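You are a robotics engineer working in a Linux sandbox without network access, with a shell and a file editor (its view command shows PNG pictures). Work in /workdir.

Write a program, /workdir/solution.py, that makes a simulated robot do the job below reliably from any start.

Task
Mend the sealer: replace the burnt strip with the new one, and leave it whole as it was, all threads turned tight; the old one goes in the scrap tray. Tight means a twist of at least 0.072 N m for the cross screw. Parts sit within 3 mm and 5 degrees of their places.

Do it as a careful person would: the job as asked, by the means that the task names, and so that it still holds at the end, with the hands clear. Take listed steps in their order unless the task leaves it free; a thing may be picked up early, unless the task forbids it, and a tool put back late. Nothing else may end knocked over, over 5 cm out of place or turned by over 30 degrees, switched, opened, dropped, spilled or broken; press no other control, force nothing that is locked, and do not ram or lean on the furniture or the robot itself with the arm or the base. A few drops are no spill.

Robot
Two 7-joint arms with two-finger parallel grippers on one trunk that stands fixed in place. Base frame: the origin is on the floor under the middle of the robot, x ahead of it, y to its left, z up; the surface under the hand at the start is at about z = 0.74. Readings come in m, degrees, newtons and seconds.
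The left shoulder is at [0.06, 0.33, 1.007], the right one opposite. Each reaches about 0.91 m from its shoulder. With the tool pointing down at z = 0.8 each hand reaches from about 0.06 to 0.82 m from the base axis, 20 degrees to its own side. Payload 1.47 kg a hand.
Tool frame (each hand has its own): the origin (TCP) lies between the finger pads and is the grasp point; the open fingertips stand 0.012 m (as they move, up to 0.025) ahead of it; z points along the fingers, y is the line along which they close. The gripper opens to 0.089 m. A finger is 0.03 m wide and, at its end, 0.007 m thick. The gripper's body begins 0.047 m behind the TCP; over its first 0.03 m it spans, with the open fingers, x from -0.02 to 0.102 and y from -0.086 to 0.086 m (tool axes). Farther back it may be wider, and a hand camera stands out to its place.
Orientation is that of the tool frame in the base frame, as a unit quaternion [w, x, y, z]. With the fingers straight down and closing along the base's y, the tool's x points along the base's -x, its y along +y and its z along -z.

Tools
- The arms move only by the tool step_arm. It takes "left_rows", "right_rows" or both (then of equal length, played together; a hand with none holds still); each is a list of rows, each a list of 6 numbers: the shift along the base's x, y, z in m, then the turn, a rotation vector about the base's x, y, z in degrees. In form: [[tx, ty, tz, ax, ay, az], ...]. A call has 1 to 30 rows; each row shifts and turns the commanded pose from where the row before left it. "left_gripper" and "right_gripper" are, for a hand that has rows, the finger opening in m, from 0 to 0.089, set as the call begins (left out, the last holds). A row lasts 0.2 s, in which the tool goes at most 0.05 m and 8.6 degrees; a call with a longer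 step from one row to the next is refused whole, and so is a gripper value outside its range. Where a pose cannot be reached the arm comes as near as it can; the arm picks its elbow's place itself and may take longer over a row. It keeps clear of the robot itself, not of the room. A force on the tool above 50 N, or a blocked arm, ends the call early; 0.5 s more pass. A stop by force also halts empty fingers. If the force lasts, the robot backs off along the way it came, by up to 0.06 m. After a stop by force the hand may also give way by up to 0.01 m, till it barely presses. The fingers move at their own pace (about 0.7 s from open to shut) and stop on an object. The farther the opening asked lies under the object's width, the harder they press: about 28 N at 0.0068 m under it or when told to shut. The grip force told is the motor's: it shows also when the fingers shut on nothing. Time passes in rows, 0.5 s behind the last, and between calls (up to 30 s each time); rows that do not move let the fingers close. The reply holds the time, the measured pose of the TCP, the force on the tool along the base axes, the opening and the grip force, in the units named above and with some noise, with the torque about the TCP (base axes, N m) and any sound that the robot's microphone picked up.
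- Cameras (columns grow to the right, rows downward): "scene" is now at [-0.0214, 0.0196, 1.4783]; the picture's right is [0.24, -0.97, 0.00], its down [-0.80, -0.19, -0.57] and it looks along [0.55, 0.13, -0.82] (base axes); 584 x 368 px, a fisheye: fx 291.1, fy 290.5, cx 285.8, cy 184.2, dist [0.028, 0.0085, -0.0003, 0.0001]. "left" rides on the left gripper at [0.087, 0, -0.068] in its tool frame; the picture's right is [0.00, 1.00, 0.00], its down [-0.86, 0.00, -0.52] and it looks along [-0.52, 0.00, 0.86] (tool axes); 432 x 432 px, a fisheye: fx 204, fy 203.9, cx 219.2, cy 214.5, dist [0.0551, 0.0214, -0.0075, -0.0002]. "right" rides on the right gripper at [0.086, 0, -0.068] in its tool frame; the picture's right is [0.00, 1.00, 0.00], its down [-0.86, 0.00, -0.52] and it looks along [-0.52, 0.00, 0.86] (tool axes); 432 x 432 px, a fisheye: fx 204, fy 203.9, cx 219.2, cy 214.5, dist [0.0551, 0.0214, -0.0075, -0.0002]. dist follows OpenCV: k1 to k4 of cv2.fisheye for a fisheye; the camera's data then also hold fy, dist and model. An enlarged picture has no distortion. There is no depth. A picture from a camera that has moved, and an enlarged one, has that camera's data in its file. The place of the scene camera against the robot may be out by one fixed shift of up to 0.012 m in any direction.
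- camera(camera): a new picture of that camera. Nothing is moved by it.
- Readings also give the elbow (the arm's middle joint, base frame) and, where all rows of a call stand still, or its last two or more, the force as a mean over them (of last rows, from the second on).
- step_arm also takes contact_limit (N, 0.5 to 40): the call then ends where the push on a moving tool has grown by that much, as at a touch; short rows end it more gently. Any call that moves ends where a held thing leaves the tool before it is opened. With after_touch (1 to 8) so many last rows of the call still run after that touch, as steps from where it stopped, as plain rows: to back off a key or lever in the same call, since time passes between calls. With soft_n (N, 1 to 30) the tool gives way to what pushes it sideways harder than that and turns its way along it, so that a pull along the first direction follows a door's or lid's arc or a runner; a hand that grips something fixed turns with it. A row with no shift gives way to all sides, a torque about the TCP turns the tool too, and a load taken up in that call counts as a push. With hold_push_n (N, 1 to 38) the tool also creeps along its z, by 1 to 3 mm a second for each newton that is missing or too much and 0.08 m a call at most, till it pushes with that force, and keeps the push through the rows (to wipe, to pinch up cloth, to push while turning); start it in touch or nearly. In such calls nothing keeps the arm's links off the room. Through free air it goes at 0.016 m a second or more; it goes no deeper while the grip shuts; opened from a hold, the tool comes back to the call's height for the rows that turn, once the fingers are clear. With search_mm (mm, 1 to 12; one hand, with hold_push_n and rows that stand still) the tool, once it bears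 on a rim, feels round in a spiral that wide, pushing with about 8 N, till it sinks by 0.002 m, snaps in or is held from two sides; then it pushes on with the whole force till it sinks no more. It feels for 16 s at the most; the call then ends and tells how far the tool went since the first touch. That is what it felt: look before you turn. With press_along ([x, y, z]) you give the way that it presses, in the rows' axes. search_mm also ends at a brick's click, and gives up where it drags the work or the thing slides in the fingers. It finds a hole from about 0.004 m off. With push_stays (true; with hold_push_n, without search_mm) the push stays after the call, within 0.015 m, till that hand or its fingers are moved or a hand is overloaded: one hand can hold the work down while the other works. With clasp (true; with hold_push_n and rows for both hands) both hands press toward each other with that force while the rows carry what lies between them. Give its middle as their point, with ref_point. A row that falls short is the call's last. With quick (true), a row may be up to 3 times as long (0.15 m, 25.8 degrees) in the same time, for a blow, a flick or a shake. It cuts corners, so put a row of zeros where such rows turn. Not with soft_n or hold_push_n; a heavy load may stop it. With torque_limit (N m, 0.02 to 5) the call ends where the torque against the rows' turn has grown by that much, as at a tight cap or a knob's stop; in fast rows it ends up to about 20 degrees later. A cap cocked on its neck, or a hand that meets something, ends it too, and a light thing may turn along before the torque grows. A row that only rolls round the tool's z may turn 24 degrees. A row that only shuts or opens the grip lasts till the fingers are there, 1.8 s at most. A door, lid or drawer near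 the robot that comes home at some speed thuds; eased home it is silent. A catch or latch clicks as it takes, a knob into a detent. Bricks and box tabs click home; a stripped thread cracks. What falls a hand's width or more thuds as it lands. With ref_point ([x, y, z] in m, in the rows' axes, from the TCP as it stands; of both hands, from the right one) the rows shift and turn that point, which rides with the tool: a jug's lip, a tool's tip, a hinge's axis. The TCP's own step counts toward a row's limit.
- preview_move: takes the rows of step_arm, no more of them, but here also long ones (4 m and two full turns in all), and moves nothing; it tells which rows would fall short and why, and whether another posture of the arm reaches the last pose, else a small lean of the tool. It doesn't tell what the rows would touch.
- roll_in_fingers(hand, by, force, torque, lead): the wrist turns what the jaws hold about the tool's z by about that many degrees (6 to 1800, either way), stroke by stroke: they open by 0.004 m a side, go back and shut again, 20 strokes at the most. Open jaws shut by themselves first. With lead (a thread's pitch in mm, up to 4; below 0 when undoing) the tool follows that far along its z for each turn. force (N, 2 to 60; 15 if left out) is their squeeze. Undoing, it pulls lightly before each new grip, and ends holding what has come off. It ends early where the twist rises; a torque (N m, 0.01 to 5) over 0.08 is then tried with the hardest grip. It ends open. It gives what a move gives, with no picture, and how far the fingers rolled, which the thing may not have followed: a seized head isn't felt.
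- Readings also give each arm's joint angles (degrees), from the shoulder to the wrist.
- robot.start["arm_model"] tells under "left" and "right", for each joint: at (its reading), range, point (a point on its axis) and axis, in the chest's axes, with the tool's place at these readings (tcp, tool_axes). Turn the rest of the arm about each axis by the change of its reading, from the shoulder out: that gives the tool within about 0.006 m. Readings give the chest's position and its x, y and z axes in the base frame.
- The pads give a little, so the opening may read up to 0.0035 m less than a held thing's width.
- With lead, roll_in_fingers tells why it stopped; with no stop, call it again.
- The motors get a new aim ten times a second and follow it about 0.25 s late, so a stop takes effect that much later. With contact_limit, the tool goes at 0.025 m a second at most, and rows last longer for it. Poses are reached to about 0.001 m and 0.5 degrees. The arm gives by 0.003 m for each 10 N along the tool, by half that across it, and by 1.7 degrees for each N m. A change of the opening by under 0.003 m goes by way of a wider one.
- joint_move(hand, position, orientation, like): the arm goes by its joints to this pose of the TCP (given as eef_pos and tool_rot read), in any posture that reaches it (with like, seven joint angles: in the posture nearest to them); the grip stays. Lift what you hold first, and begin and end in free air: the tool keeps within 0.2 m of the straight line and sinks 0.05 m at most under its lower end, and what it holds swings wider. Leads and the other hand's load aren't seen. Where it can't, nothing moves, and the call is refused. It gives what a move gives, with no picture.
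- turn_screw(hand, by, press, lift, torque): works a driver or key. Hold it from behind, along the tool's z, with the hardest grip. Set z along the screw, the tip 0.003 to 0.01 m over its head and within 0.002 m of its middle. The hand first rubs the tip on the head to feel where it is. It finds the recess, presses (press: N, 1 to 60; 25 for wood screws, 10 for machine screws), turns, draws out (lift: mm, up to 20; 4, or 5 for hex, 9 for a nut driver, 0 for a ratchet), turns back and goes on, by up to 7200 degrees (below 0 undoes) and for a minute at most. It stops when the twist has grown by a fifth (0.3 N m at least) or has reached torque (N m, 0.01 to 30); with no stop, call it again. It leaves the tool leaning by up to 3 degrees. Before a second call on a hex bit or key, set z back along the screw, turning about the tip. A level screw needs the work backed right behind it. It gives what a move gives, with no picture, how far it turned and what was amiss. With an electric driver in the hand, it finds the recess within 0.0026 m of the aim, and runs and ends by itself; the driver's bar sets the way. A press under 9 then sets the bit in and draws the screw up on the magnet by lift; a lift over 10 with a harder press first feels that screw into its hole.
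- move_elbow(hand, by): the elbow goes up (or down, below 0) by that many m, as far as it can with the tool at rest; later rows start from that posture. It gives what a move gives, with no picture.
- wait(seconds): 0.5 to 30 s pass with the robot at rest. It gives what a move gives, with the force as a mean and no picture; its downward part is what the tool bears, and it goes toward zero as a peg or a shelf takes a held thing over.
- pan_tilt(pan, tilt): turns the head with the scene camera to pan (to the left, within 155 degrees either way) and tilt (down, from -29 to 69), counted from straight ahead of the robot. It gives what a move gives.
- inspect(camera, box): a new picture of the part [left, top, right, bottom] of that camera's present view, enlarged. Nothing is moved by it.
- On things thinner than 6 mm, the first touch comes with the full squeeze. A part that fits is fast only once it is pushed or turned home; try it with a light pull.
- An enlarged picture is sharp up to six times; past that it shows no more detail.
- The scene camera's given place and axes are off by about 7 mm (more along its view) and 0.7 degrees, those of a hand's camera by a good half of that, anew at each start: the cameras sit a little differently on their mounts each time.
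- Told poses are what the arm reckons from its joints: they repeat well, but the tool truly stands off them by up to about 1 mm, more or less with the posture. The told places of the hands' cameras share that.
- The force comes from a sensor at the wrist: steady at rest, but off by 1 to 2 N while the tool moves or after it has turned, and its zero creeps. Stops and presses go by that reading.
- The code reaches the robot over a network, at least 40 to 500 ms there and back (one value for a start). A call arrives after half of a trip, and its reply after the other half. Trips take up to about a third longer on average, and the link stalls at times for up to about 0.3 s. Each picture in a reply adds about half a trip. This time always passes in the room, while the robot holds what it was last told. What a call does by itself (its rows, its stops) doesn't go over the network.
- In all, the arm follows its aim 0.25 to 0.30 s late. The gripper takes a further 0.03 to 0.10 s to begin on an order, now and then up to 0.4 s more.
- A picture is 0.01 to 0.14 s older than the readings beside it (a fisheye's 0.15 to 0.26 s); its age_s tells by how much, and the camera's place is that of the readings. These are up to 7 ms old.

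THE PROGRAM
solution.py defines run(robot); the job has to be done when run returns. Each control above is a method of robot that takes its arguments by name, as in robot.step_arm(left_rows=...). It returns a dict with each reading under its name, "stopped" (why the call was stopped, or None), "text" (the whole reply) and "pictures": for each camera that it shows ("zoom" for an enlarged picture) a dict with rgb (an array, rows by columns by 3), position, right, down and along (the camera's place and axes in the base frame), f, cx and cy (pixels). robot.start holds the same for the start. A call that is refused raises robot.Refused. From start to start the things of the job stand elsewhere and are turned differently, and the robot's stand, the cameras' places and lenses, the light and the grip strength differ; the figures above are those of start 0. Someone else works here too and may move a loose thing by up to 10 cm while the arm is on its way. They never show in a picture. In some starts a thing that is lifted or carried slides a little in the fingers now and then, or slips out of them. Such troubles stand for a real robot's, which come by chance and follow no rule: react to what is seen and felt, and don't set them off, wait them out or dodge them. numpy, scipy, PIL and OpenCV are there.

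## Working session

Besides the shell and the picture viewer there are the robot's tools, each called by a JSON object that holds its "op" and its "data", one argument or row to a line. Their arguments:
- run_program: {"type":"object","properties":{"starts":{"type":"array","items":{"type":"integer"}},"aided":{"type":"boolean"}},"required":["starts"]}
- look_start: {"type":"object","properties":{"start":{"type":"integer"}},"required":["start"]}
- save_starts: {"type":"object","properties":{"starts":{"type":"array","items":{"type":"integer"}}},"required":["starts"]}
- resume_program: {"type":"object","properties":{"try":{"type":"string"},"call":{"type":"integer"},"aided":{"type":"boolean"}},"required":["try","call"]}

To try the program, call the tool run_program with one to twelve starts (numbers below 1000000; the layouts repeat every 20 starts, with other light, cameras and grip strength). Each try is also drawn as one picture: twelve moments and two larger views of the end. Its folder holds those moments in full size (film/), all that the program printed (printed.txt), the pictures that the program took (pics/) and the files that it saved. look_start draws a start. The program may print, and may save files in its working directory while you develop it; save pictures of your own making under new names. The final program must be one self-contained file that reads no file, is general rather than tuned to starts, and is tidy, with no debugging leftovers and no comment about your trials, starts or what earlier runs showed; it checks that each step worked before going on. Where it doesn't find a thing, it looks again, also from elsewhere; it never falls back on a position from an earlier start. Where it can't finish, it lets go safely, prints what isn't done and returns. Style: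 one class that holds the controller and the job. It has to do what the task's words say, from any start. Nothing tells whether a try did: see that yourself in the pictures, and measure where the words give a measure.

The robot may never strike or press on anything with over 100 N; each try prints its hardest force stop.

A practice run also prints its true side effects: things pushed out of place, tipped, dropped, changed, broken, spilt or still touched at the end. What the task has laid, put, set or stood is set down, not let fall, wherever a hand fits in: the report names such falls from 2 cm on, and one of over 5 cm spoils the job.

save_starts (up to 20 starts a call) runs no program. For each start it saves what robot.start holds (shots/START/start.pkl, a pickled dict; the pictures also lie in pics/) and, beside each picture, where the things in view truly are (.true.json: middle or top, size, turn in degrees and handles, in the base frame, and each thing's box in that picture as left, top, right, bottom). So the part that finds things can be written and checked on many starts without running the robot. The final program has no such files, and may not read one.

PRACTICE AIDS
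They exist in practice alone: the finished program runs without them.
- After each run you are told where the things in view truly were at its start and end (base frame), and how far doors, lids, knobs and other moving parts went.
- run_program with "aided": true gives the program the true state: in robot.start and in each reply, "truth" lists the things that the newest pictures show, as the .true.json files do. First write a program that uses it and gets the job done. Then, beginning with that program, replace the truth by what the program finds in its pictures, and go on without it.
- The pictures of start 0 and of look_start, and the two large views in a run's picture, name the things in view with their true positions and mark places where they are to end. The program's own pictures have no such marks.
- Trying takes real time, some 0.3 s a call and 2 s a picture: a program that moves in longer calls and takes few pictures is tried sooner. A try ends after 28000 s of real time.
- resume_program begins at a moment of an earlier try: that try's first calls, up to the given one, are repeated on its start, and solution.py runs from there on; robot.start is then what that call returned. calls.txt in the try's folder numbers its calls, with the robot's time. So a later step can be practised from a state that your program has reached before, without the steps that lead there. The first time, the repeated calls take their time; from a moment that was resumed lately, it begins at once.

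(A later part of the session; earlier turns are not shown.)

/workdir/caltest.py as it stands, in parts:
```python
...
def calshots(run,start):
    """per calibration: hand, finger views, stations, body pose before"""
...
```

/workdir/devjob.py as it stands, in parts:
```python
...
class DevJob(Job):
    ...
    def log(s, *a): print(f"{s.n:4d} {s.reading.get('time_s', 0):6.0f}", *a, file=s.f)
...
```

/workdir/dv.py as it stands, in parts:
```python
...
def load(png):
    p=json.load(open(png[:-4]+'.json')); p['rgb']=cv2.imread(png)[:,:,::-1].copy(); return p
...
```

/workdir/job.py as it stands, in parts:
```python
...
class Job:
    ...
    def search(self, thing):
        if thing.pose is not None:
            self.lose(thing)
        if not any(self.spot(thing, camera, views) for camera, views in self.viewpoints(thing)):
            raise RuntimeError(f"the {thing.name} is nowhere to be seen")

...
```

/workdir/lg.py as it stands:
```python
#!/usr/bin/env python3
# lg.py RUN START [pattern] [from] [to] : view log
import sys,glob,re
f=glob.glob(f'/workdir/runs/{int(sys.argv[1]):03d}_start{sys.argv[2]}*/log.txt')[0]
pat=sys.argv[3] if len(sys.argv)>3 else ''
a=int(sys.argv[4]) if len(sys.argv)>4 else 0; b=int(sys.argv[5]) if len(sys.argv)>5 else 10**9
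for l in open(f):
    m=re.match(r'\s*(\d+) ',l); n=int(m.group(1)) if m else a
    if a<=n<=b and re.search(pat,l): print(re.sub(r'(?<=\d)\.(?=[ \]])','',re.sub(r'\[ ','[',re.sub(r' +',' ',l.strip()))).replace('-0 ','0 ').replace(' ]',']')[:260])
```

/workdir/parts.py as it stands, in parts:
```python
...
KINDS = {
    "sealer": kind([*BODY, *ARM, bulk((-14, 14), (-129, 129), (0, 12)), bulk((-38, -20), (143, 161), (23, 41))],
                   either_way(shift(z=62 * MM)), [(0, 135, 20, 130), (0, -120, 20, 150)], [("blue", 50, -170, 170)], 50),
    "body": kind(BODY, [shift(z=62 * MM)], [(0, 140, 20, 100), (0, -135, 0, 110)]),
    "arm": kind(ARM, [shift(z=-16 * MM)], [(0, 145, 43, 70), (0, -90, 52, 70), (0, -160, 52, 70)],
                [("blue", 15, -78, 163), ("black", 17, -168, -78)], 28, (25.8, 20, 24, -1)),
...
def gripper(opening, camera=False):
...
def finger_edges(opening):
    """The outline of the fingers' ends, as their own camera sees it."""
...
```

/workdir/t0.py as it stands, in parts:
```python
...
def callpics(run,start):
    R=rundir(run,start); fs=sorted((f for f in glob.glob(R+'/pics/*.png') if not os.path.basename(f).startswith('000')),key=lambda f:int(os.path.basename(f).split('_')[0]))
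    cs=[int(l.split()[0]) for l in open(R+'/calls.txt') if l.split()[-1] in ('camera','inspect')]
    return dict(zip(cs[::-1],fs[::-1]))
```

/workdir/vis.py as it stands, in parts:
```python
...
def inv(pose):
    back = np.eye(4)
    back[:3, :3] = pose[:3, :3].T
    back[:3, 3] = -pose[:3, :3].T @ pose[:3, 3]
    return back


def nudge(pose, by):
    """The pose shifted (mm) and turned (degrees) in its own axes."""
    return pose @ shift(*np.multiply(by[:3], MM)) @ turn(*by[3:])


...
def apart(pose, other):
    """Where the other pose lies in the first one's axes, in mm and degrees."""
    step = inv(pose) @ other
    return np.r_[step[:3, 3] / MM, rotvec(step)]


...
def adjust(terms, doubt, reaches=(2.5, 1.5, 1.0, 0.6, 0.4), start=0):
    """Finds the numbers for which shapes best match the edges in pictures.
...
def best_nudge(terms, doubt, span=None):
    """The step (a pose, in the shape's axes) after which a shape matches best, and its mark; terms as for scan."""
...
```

View /tmp/o.png

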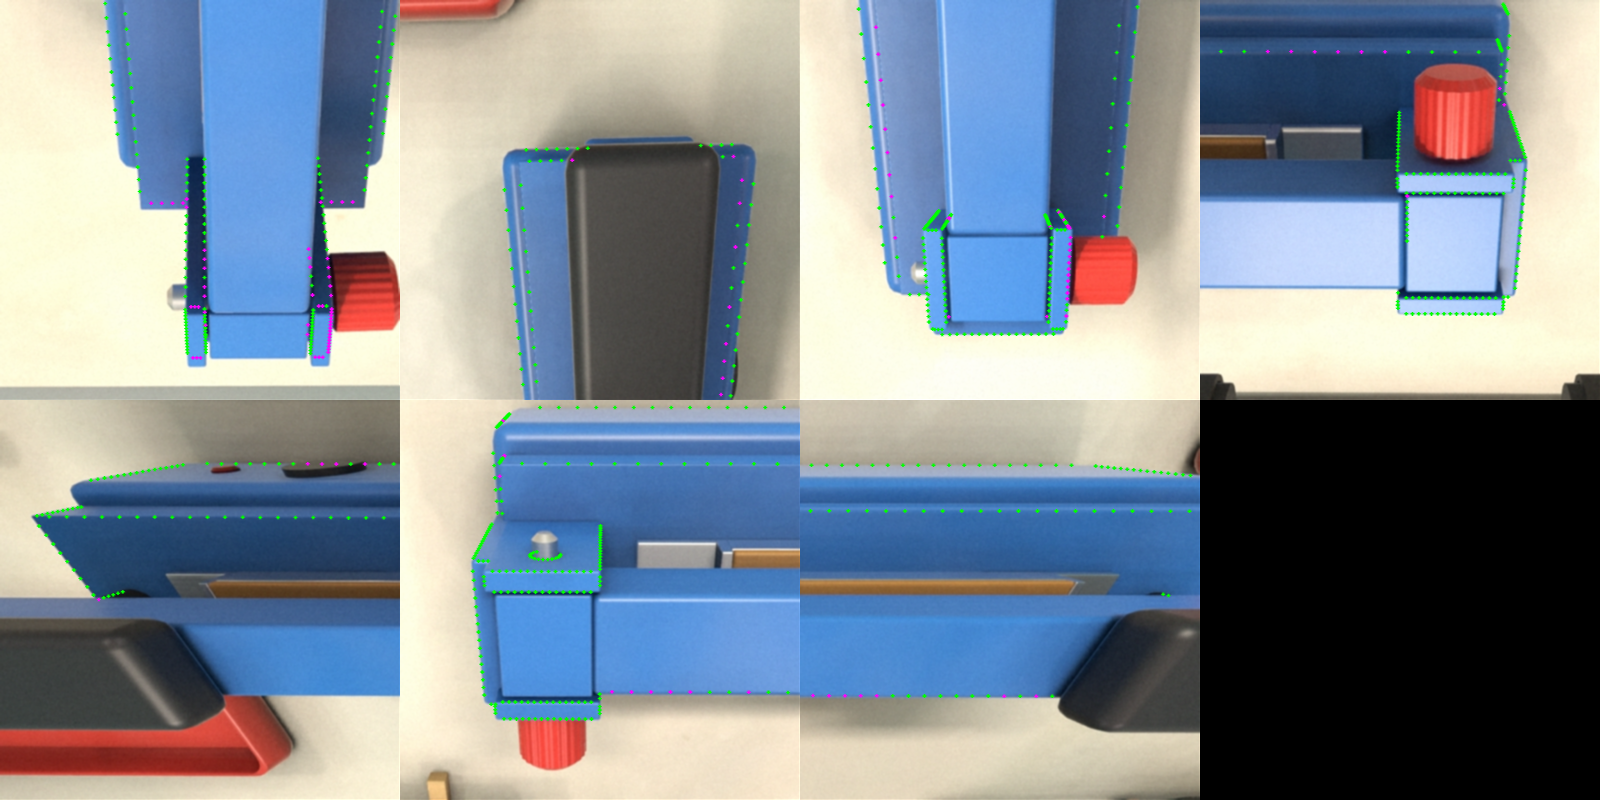

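```bash
cd /workdir && cat > caltest2.py <<'E'
__name__='x'
exec(open('caltest.py').read())
def calibrate2(hand,mount,fv,stations,d,B,eps,rot):
    form=KINDS['body'].form
    fingers=2*[(v,finger_edges(w)) for v,w in fv]
    by,fm=best_nudge([(v,f,inv(mount),[]) for v,f in fingers],(4,4,6,0,0,0),(10,10,16,0,0,0))
    # 'mount' is that of the last zoom; recover the whole view's
    whole=mount0; camera=apart(whole,inv(by)@whole) if False else None
E
grep -n "told" job.py | head -20; python3 - <<'E'
exec(open('/workdir/t0.py').read())
p=callpics(29,100)
for k in (15,19,20,21): j=json.load(open(p[k][:-4]+'.json')); print(k,{a:(np.round(b,4) if not isinstance(b,str) else b) for a,b in j.items()})
E
```

```text
36:        self.mount = {hand: inv(self.tool[hand]) @ self.cameras[hand]["told"] for hand in SIDE}
227:        told = self.tool[camera] @ self.mount[camera] if camera in SIDE else self.cameras[camera]["told"]
228:        return nudge(told, self.correction.get(camera, np.zeros(6)))
244:            self.set_tool(camera, view["told"] @ inv(self.mount[camera]))
376:            self.correction["scene"] = apart(self.cameras["scene"]["told"], true @ inv(true @ by) @ self.camera_pose("scene"))
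399:                return inv(nudge(view["told"], camera + numbers[:6])) @ arm @ nudge(sealer, numbers[6:12])
15 {'position': array([0.33, 0.14, 1.01]), 'right': array([-1.  ,  0.01, -0.  ]), 'down': array([0.01, 0.86, 0.52]), 'along': array([ 0.01,  0.52, -0.86]), 'f': np.float64(239.6), 'cx': np.float64(219.6), 'cy': np.float64(95.0), 'age_s': np.float64(0.231)}
19 {'position': array([ 0.41, -0.13,  1.01]), 'right': array([-1.  ,  0.02, -0.  ]), 'down': array([0.01, 0.85, 0.52]), 'along': array([ 0.01,  0.52, -0.85]), 'f': np.float64(204.0), 'cx': np.float64(219.2), 'cy': np.float64(214.5), 'fy': np.float64(203.9), 'dist': array([ 0.06,  0.02, -0.01, -0.  ]), 'model': 'fisheye', 'age_s': np.float64(0.214)}
20 {'position': array([ 0.41, -0.13,  1.01]), 'right': array([-1.  ,  0.02, -0.  ]), 'down': array([0.01, 0.85, 0.52]), 'along': array([ 0.01,  0.52, -0.85]), 'f': np.float64(1181.1), 'cx': np.float64(213.7), 'cy': np.float64(-409.7), 'age_s': np.float64(0.209)}
21 {'position': array([ 0.41, -0.13,  1.01]), 'right': array([-1.  ,  0.02, -0.  ]), 'down': array([0.01, 0.85, 0.52]), 'along': array([ 0.01,  0.52, -0.85]), 'f': np.float64(585.8), 'cx': np.float64(214.8), 'cy': np.float64(555.3), 'age_s': np.float64(0.225)}
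```

```bash
cd /workdir && rm caltest2.py && python3 - <<'E'
s=open('caltest.py').read()
old=s[s.index('def calibrate'):]
new='''EPS=float(os.environ.get('EPS',0)); ROT=float(os.environ.get('ROT',0)); OFF=float(os.environ.get('OFF',.6))
def calibrate(hand,mount,fv,stations,d,B):
    form=KINDS['body'].form
    fingers=2*[(v,finger_edges(w)) for v,w in fv]
    by,fm=best_nudge([(v,f,inv(mount),[]) for v,f in fingers],(4,4,6,0,0,0),(10,10,16,0,0,0))
    camera=apart(mount,inv(by)@mount)
    others=[(KINDS[k].form,inv(d['pose'])@p) for k,p in d['things'].items()]
    def covers(v,B):
        P=inv(nudge(v['told'],camera)); return [(gripper(50),P@v['told']@inv(mount),.0003)]+[(f,P@B@p,-.0003) for f,p in others]
    ms=[]; Bs=[]
    for views in stations:
        by,m=best_nudge([(v,form,inv(nudge(v['told'],camera))@B,covers(v,B)) for v in views],(8,8,3,.5,.5,1),(25,25,0,0,0,0)); Bk=B@by
        by,m=best_nudge([(v,form,inv(nudge(v['told'],camera))@Bk,covers(v,Bk)) for v in views],(8,8,3,.5,.5,1),(6,6,4,0,0,0)); Bs.append(Bk@by); ms.append(m)
    start=np.r_[camera,np.zeros(7),np.concatenate([apart(B,b) for b in Bs])]
    def S(n): return np.diag([1+n[12]/100,1+n[12]/100,1,1])
    def seen(n,view,k): return S(n)@inv(nudge(view['told'],n[:6]))@nudge(B,n[6:12]+n[13+6*k:19+6*k])
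    terms=[(v,form,partial(seen,view=v,k=k),covers(v,Bs[k])) for k,vs in enumerate(stations) for v in vs]
    terms+=[(v,f,lambda n: S(n)@inv(nudge(mount,n[:6])),[]) for v,f in fingers]
    doubt=[4,4,7,.5,.5,.5,15,15,1,0,0,1.5,EPS]+[OFF,OFF,OFF,ROT+1e-3,ROT+1e-3,ROT+1e-3]*4
    n,mark=adjust(terms,doubt,(2,2,1.5,1,.6,.4),start)
    return n,mark,fm,ms,camera,nudge(B,n[6:12])
if __name__=='__main__':
    for s in map(int,sys.argv[2:]):
        for hand,mount,fv,st,d in calshots(int(sys.argv[1]),s):
            n,mark,fm,ms,cam,B=calibrate(hand,mount,fv,st,d,d['pose'])
            o=np.abs(n[13:].reshape(4,6))
            print(s,hand[0],f'{mark:.2f}',np.round(ms,1),'cam',n[:6],'eps',n[12].round(2),'B',apart(np.eye(4),B)[[0,1,2,5]].round(1),'off',o[:,:3].max().round(1),o[:,3:].max().round(2),flush=True)
'''
open('caltest.py','w').write(s.replace(old,new))
E
export EPS=1 ROT=0.1; (python3 caltest.py 29 100 101 102 103 > /tmp/a1.txt & python3 caltest.py 29 107 110 113 115 > /tmp/a2.txt; wait); cat /tmp/a1.txt /tmp/a2.txt
```

```text
100 l 0.70 [0.7 0.7 0.9 0.8] cam [ 0.96 -0.29 -1.92  0.45 -0.27  0.03] eps 0.02 B [403.1  30.6 813.7   0. ] off 0.8 0.08
100 r 0.74 [0.8 0.9 0.6 0.7] cam [-1.08 -0.99  3.28  0.28  0.26 -0.16] eps -0.25 B [401.4  30.  814.    0.1] off 0.9 0.18
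101 l 0.77 [0.6 0.6 0.8 0.8] cam [-0.5  -0.75  4.9   0.1  -0.21 -0.25] eps 0.52 B [401.4  79.  813.3  -0.2] off 0.7 0.18
101 r 0.55 [0.5 0.6 0.3 0.5] cam [ 2.93 -1.69  2.69  0.11  0.29  0.1 ] eps -0.04 B [401.7  80.6 813.7   0.1] off 1.0 0.15
102 l 0.79 [0.8 0.8 0.8 0.9] cam [-0.9  -3.42  4.36  0.09  0.02 -0.12] eps -0.04 B [452.6  29.6 814.8   0.2] off 0.7 0.14
102 r 0.81 [0.8 0.9 0.8 0.8] cam [-3.28  2.55  4.14 -0.03  0.14 -0.3 ] eps -0.08 B [450.4  30.8 814.1   0.4] off 0.6 0.12
103 l 0.82 [0.5 0.8 0.8 0.9] cam [ 1.72 -1.89  0.77 -0.04  0.1  -0.52] eps 0.24 B [401.4 -21.1 813.9  -0. ] off 1.0 0.06
103 r 0.75 [0.8 1.  0.7 0.6] cam [ -0.98  -2.93 -11.15   0.23   0.39  -0.44] eps 0.24 B [402.1 -19.2 814.3   0.2] off 0.4 0.11
107 l 0.74 [0.5 0.8 0.8 0.8] cam [-2.62 -0.67 -9.55 -0.23 -0.47 -0.26] eps 0.11 B [402.5 129.3 813.5  -0. ] off 0.7 0.07
107 r 0.82 [0.7 0.8 0.9 0.6] cam [-2.42 -0.72 11.22  0.57  0.52 -0.23] eps -0.15 B [401.1 130.4 814.2   0.2] off 0.6 0.12
107 r 0.67 [0.6 0.9 0.8 0.6] cam [-2.14 -0.64 11.11  0.63  0.36 -0.3 ] eps -0.18 B [399.6 130.6 814.4   0.8] off 0.8 0.28
110 l 0.74 [0.6 0.8 0.8 0.8] cam [ 0.94 -1.87  4.43  0.25 -0.27 -0.11] eps 0.25 B [402.   29.  813.7  -0.1] off 1.0 0.1
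110 r 0.81 [0.8 0.9 0.9 0.7] cam [ 1.14 -0.16  9.76 -0.19  0.3   0.26] eps 0.17 B [402.2  31.4 814.3  -0.2] off 0.4 0.14
113 l 0.72 [0.7 0.8 0.8 0.7] cam [ 6.44  1.67 -4.59  0.18  0.08  0.38] eps -0.25 B [450.8  78.7 813.5  -0.3] off 0.9 0.17
113 r 0.79 [0.5 0.7 0.9 0.6] cam [ 1.25  3.23  2.69  0.05 -0.24 -0.01] eps -0.01 B [452.   80.7 813.6   0.2] off 0.5 0.14
115 l 0.76 [0.5 0.8 0.9 0.9] cam [-1.19  2.3  -6.67 -0.28  0.18 -0.14] eps 0.05 B [502.8 -19.6 813.9   0.3] off 0.6 0.14
115 r 0.77 [0.8 0.9 0.9 0.7] cam [ 1.43  3.37 -1.08 -0.1   0.34 -0.15] eps 0.22 B [503.  -21.1 812.7  -0. ] off 0.8 0.12
```

```bash
cd /workdir && ./lg.py 029 100 . 241 264 | cut -c1-175 | tail -22; ./lg.py 029 110 "fit|TROUBLE" 335 504 | cut -c1-125 | awk 'NR<9 || /TROUBLE/ || / 0\.[5-9][0-9] moved/' | head -24; ./lg.py 029 110 . 502 504 | cut -c1-300
```

```text
241 335 step_ r 1 [260.6 -291.7 1050] [-2.8 -3.2 -90] F [-0.2, 0.0, -0.1] w 0.0
242 338 step_ r 8 [330 -500.4 1049.6] [-0.4 0 -89.9] F [-0.1, 0.3, -0.1] w 0.0
244 338 fit60 driver 0.71 moved [-2.73 3.35 -0.12 0 0 -0.27] at [-193.44 -364.45 -47.14 -3.8 0.15 -5.07]
245 351 step_ l 28 [212 -305.4 1049.3] [-3.7 -2.6 -94.6] F [7.7, 1.3, -3.5] w 26.0 [49, 70, 112, 46, -90, 115, -175]
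246 354 step_ l 10 [211.5 -306 855.2] [-3.2 -3 -94.7] F [8.2, 1.6, -2.9] w 26.0 [34, 91, 105, 75, -96, 101, -166]
247 355 step_ l 1 [211.8 -305.9 855.3] [-3.2 -3 -94.7] F [7.8, 1.8, -2.9] w 46.0
250 355 fit61 driver 0.91 moved [-0.19 1.42 -0.07 0 0 -2.21] at [-193.5 -363.02 -47.3 -3.8 0.08 -7.28]
251 360 step_ l 12 [212.5 -304.2 808.3] [-3 -3.2 -97.2] F [0.3, -0.2, -0.4] w 46.0 [33, 94, 102, 78, -98, 97, -168]
254 360 fit62 driver 0.82 moved [0.27 0.31 0.12 0 0 0.07] at [-193.19 -362.75 -47.21 -3.8 0.08 -7.21]
255 362 step_ l 1 [212.6 -304.1 808.1] [-3 -3.2 -97.1] F [0.1, -0.5, -0.5] w 46.0
256 367 step_ l 20 [213.8 -304.5 779.8] [-2.9 -3.1 -97.2] F [-0.3, 0.0, 0.7] w 46.0 [32, 96, 100, 78, -99, 94, -168]
259 367 fit63 driver 0.77 moved [0.21 0.08 0.43 0 0 0.05] at [-192.97 -362.66 -46.78 -3.8 0.08 -7.16]
260 369 step_ l 1 [213.8 -304.6 780] [-3 -3.2 -97.1] F [-0.3, -0.1, 0.5] w 46.0
261 370 step_ l 1 [213.9 -304.7 780.1] [-3.2 -2.8 -96.7] F [-0.3, 0.2, 0.4] w 29.6
262 372 step_ l 5 [213.5 -304.5 798.3] [-3.2 -2.8 -96.7] F [-0.1, -0.1, -1.1] w 29.6
263 375 step_ l 2 [212.8 -304.7 855.4] [-3.2 -2.8 -96.7] F [0.4, 0.3, -1.0] w 29.6
264 379 step_ l 19 [314.2 135 856.7] [-2.9 -2.8 -90.8] F [0.0, 0.2, -0.5] w 29.6 [-50, 118, 115, 150, -84, 122, -176] left hand out of reach, approached as far as the arm can:
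264 379 TROUBLE the left arm fell short of its aim
264 379 END real 509
338 809 fit65 driver 0.40 moved [-11.31 -7.86 0.01 0 0 -5.21] at [189.98 -123.43 -46.27 -2.68 -3.27 90.76]
339 809 fit66 driver 0.17 moved [8.31 -4.12 0 0 0 -4.74] at [-70.47 87.26 -46.53 0.37 -5.88 177.56]
340 809 fit67 driver 0.22 moved [-9.19 -1.15 0 0 0 6.63] at [-71.23 -44.76 -46.72 -3.79 0.3 4.22]
341 809 fit68 driver 0.23 moved [6.61 6.87 0.02 0 0 0.32] at [-68.61 13.64 -47.24 0.02 5.96 -179.58]
345 809 fit69 driver 0.13 moved [6.21 1.74 0.01 0 0 -5.56] at [-68.21 125.26 -46.91 0.28 -5.78 174.35]
346 809 fit70 driver 0.48 moved [0.46 -6.08 0.05 0 0 1.56] at [186.99 -111.91 -46.35 -2.92 -3.16 97.52]
347 809 fit71 driver 0.45 moved [0.47 -7.16 0.01 0 0 1.47] at [188.05 -111.78 -46.31 -2.92 -3.16 97.43]
348 809 fit72 driver 0.17 moved [7.42 3.74 0.02 0 0 -5] at [-69.26 122.96 -47.03 0.38 -5.87 177.31]
395 967 fit86 driver 0.52 moved [-3.03 8.06 -0.01 0 0 2.23] at [32.47 -334.46 -47.34 -3.8 0.07 2.23]
466 1145 TROUBLE the driver is nowhere to be seen
475 1145 fit114 driver 0.57 moved [0.14 -10.02 0.02 0 0 1.37] at [169.59 -92.18 -46.12 -2.71 -3.48 106.93]
487 1182 fit119 driver 0.54 moved [-15.16 0.89 -0.01 0 0 6.3] at [45.81 -114.25 -46.87 -3.8 0.13 8.7]
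501 1210 fit122 driver 0.64 moved [3.68 0.53 0.03 0 0 3.12] at [-70.12 -4.33 -46.81 -0.08 5.72 -171.99]
504 1225 TROUBLE the right arm fell short of its aim
502 1210 fit123 driver 0.05 moved [2.18 -0.99 0.02 0 0 2.01] at [-59.86 82.43 -46.72 -3.8 0.15 -0.39]
503 1222 step_ r 27 [335.7 -3.2 1050.6] [3.1 -2.9 97.8] F [0.1, -0.5, 0.2] w 46.4 [163, -82, -51, 110, -66, 118, -175]
504 1225 step_ r 10 [335.2 -3.7 866.3] [3.1 -2.9 97.7] F [0.4, -0.4, 0.4] w 46.4 [157, -110, -65, 130, -91, 117, -176] right hand out of reach, approached as far as the arm can: row 10 (row 10: joint 7 at its end (1 is at the shoulder); short by 0.012 m and 0.
504 1225 TROUBLE the right arm fell short of its aim
504 1225 END real 1671
```

```bash
cd /workdir && python3 - <<'E'
import re,glob,numpy as np
from scipy.spatial.transform import Rotation as R
D={'l':[],'r':[]}
for f in glob.glob('runs/02[2-9]_*/log.txt'):
    for l in open(f):
        m=re.search(r'step_ (.) \d+ \[(.*?)\] \[(.*?)\] F .*? w [\d.]+ \[(.*?)\]',l)
        if m and 'reach' not in l:
            p=np.array(m.group(2).split(),float); r=np.array(m.group(3).split(),float); q=np.array(m.group(4).split(','),float)
            M=R.from_rotvec(r,degrees=True).as_matrix()
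            if M[2,2]>.98: D[m.group(1)].append([*p,np.degrees(np.arctan2(M[1,0],M[0,0])),*q])
for h,s in (('l',1),('r',-1)):
    a=np.array(D[h]); e=(a[:,10]-s*(a[:,3]-90*s)+180)%360-180
    for lo,hi in ((-180,20),(20,100),(100,180)):
        k=(a[:,4]>lo)&(a[:,4]<=hi)
        if k.sum(): print(h,'j1',lo,hi,k.sum(),'j7 at neutral yaw',np.percentile(e[k],[0,5,50,95,100]))
import pickle
st=pickle.load(open('shots/0/start.pkl','rb')); m=st['arm_model']['right']
for k in m: print(k,np.round(m[k],3).tolist())
E
```

```text
l j1 -180 20 5 j7 at neutral yaw [-105.9005     -105.10041111 -100.19986399  -24.02077375   -5.50087599]
l j1 20 100 298 j7 at neutral yaw [-96.99981267 -75.42064502 -46.20007141 -28.33492947  19.25358612]
l j1 100 180 107 j7 at neutral yaw [-135.89998479  -61.77150467  -26.8           0.77002924    8.39963339]
r j1 -180 20 11 j7 at neutral yaw [-112.20005556 -112.10002778  -89.7999598   -85.99985958  -85.80007972]
r j1 20 100 139 j7 at neutral yaw [-99.19981474 -91.89986826 -56.90011123 -29.76823226 -21.44124263]
r j1 100 180 7 j7 at neutral yaw [-56.99981268 -53.00986878 -33.09944193   1.96295579  12.84297407]
at [72.81, -18.16, -41.63, 116.61, -12.22, 77.48, -144.67]
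range [[-175.0, 175.0], [-116.0, 118.0], [-175.0, 175.0], [-3.0, 181.0], [-175.0, 175.0], [-95.0, 178.0], [-175.0, 175.0]]
point [[0.06, -0.33, 0.0], [0.06, -0.33, 0.0], [0.033, -0.417, 0.278], [0.077, -0.392, 0.291], [0.373, -0.202, 0.29], [0.373, -0.202, 0.29], [0.435, -0.159, 0.193]]
axis [[0.0, 0.0, 1.0], [-0.955, 0.296, 0.0], [-0.092, -0.298, 0.95], [-0.528, 0.824, 0.207], [0.796, 0.564, -0.217], [-0.578, 0.816, 0.0], [-0.001, 0.0, -1.0]]Traceback (most recent call last):
  File "<stdin>", line 18, in <module>
    return _wrapfunc(a, 'round', decimals=decimals, out=out)
    return _wrapit(obj, method, *args, **kwds)
    result = getattr(arr, method)(*args, **kwds)
numpy._core._exceptions._UFuncOutputCastingError: Cannot cast ufunc 'multiply' output from dtype('float64') to dtype('bool') with casting rule 'same_kind'
```

```bash
cd /workdir && ls && cat build.sh && wc -l head.py vis.py parts.py job.py devjob.py && cat head.py
```

```text
audit.py
build.sh
caltest.py
devjob.py
devlib.py
dims.py
dv.py
fit1.pkl
fit1.py
fit2.pkl
fit2.py
fit3.py
fit4.py
fm.py
head.py
job.py
job_v1.py
kin.py
lg.py
mont.py
parts.py
parts_v1.py
pics
run.sh
runs
sh.py
shots
solution.py
sp.py
start0
t0.py
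t_cal.py
t_search.py
v
vis.py
vis_v1.py
#!/bin/bash
# ./build.sh            -> final program ; ./build.sh "RESUME=None; LAST=4" -> with dev hooks
cd /workdir
if [ -z "$1" ]; then cat head.py vis.py parts.py job.py > solution.py
else (cat head.py vis.py parts.py job.py; echo; echo "RESUME=None; SYNC=False; SPARE=0; LAST=None; SAVE_BELOW=0.72; KEEP_BELOW=0.55; LETGO=False; CALDUMP=False; TRIES=2; $1"; cat devjob.py) > solution.py; fi
python3 -c "import solution"
    8 head.py
  435 vis.py
  126 parts.py
  741 job.py
   87 devjob.py
 1397 total
"""Mends the pouch sealer: swaps the burnt strip for the new one and puts the sealer together again.

Things are found by their colours and outlines, then measured by fitting models of their edges to
enlarged pictures. Each is measured before it is gripped, in the fingers, and after it is let go.
"""
from functools import partial
from types import SimpleNamespace
```

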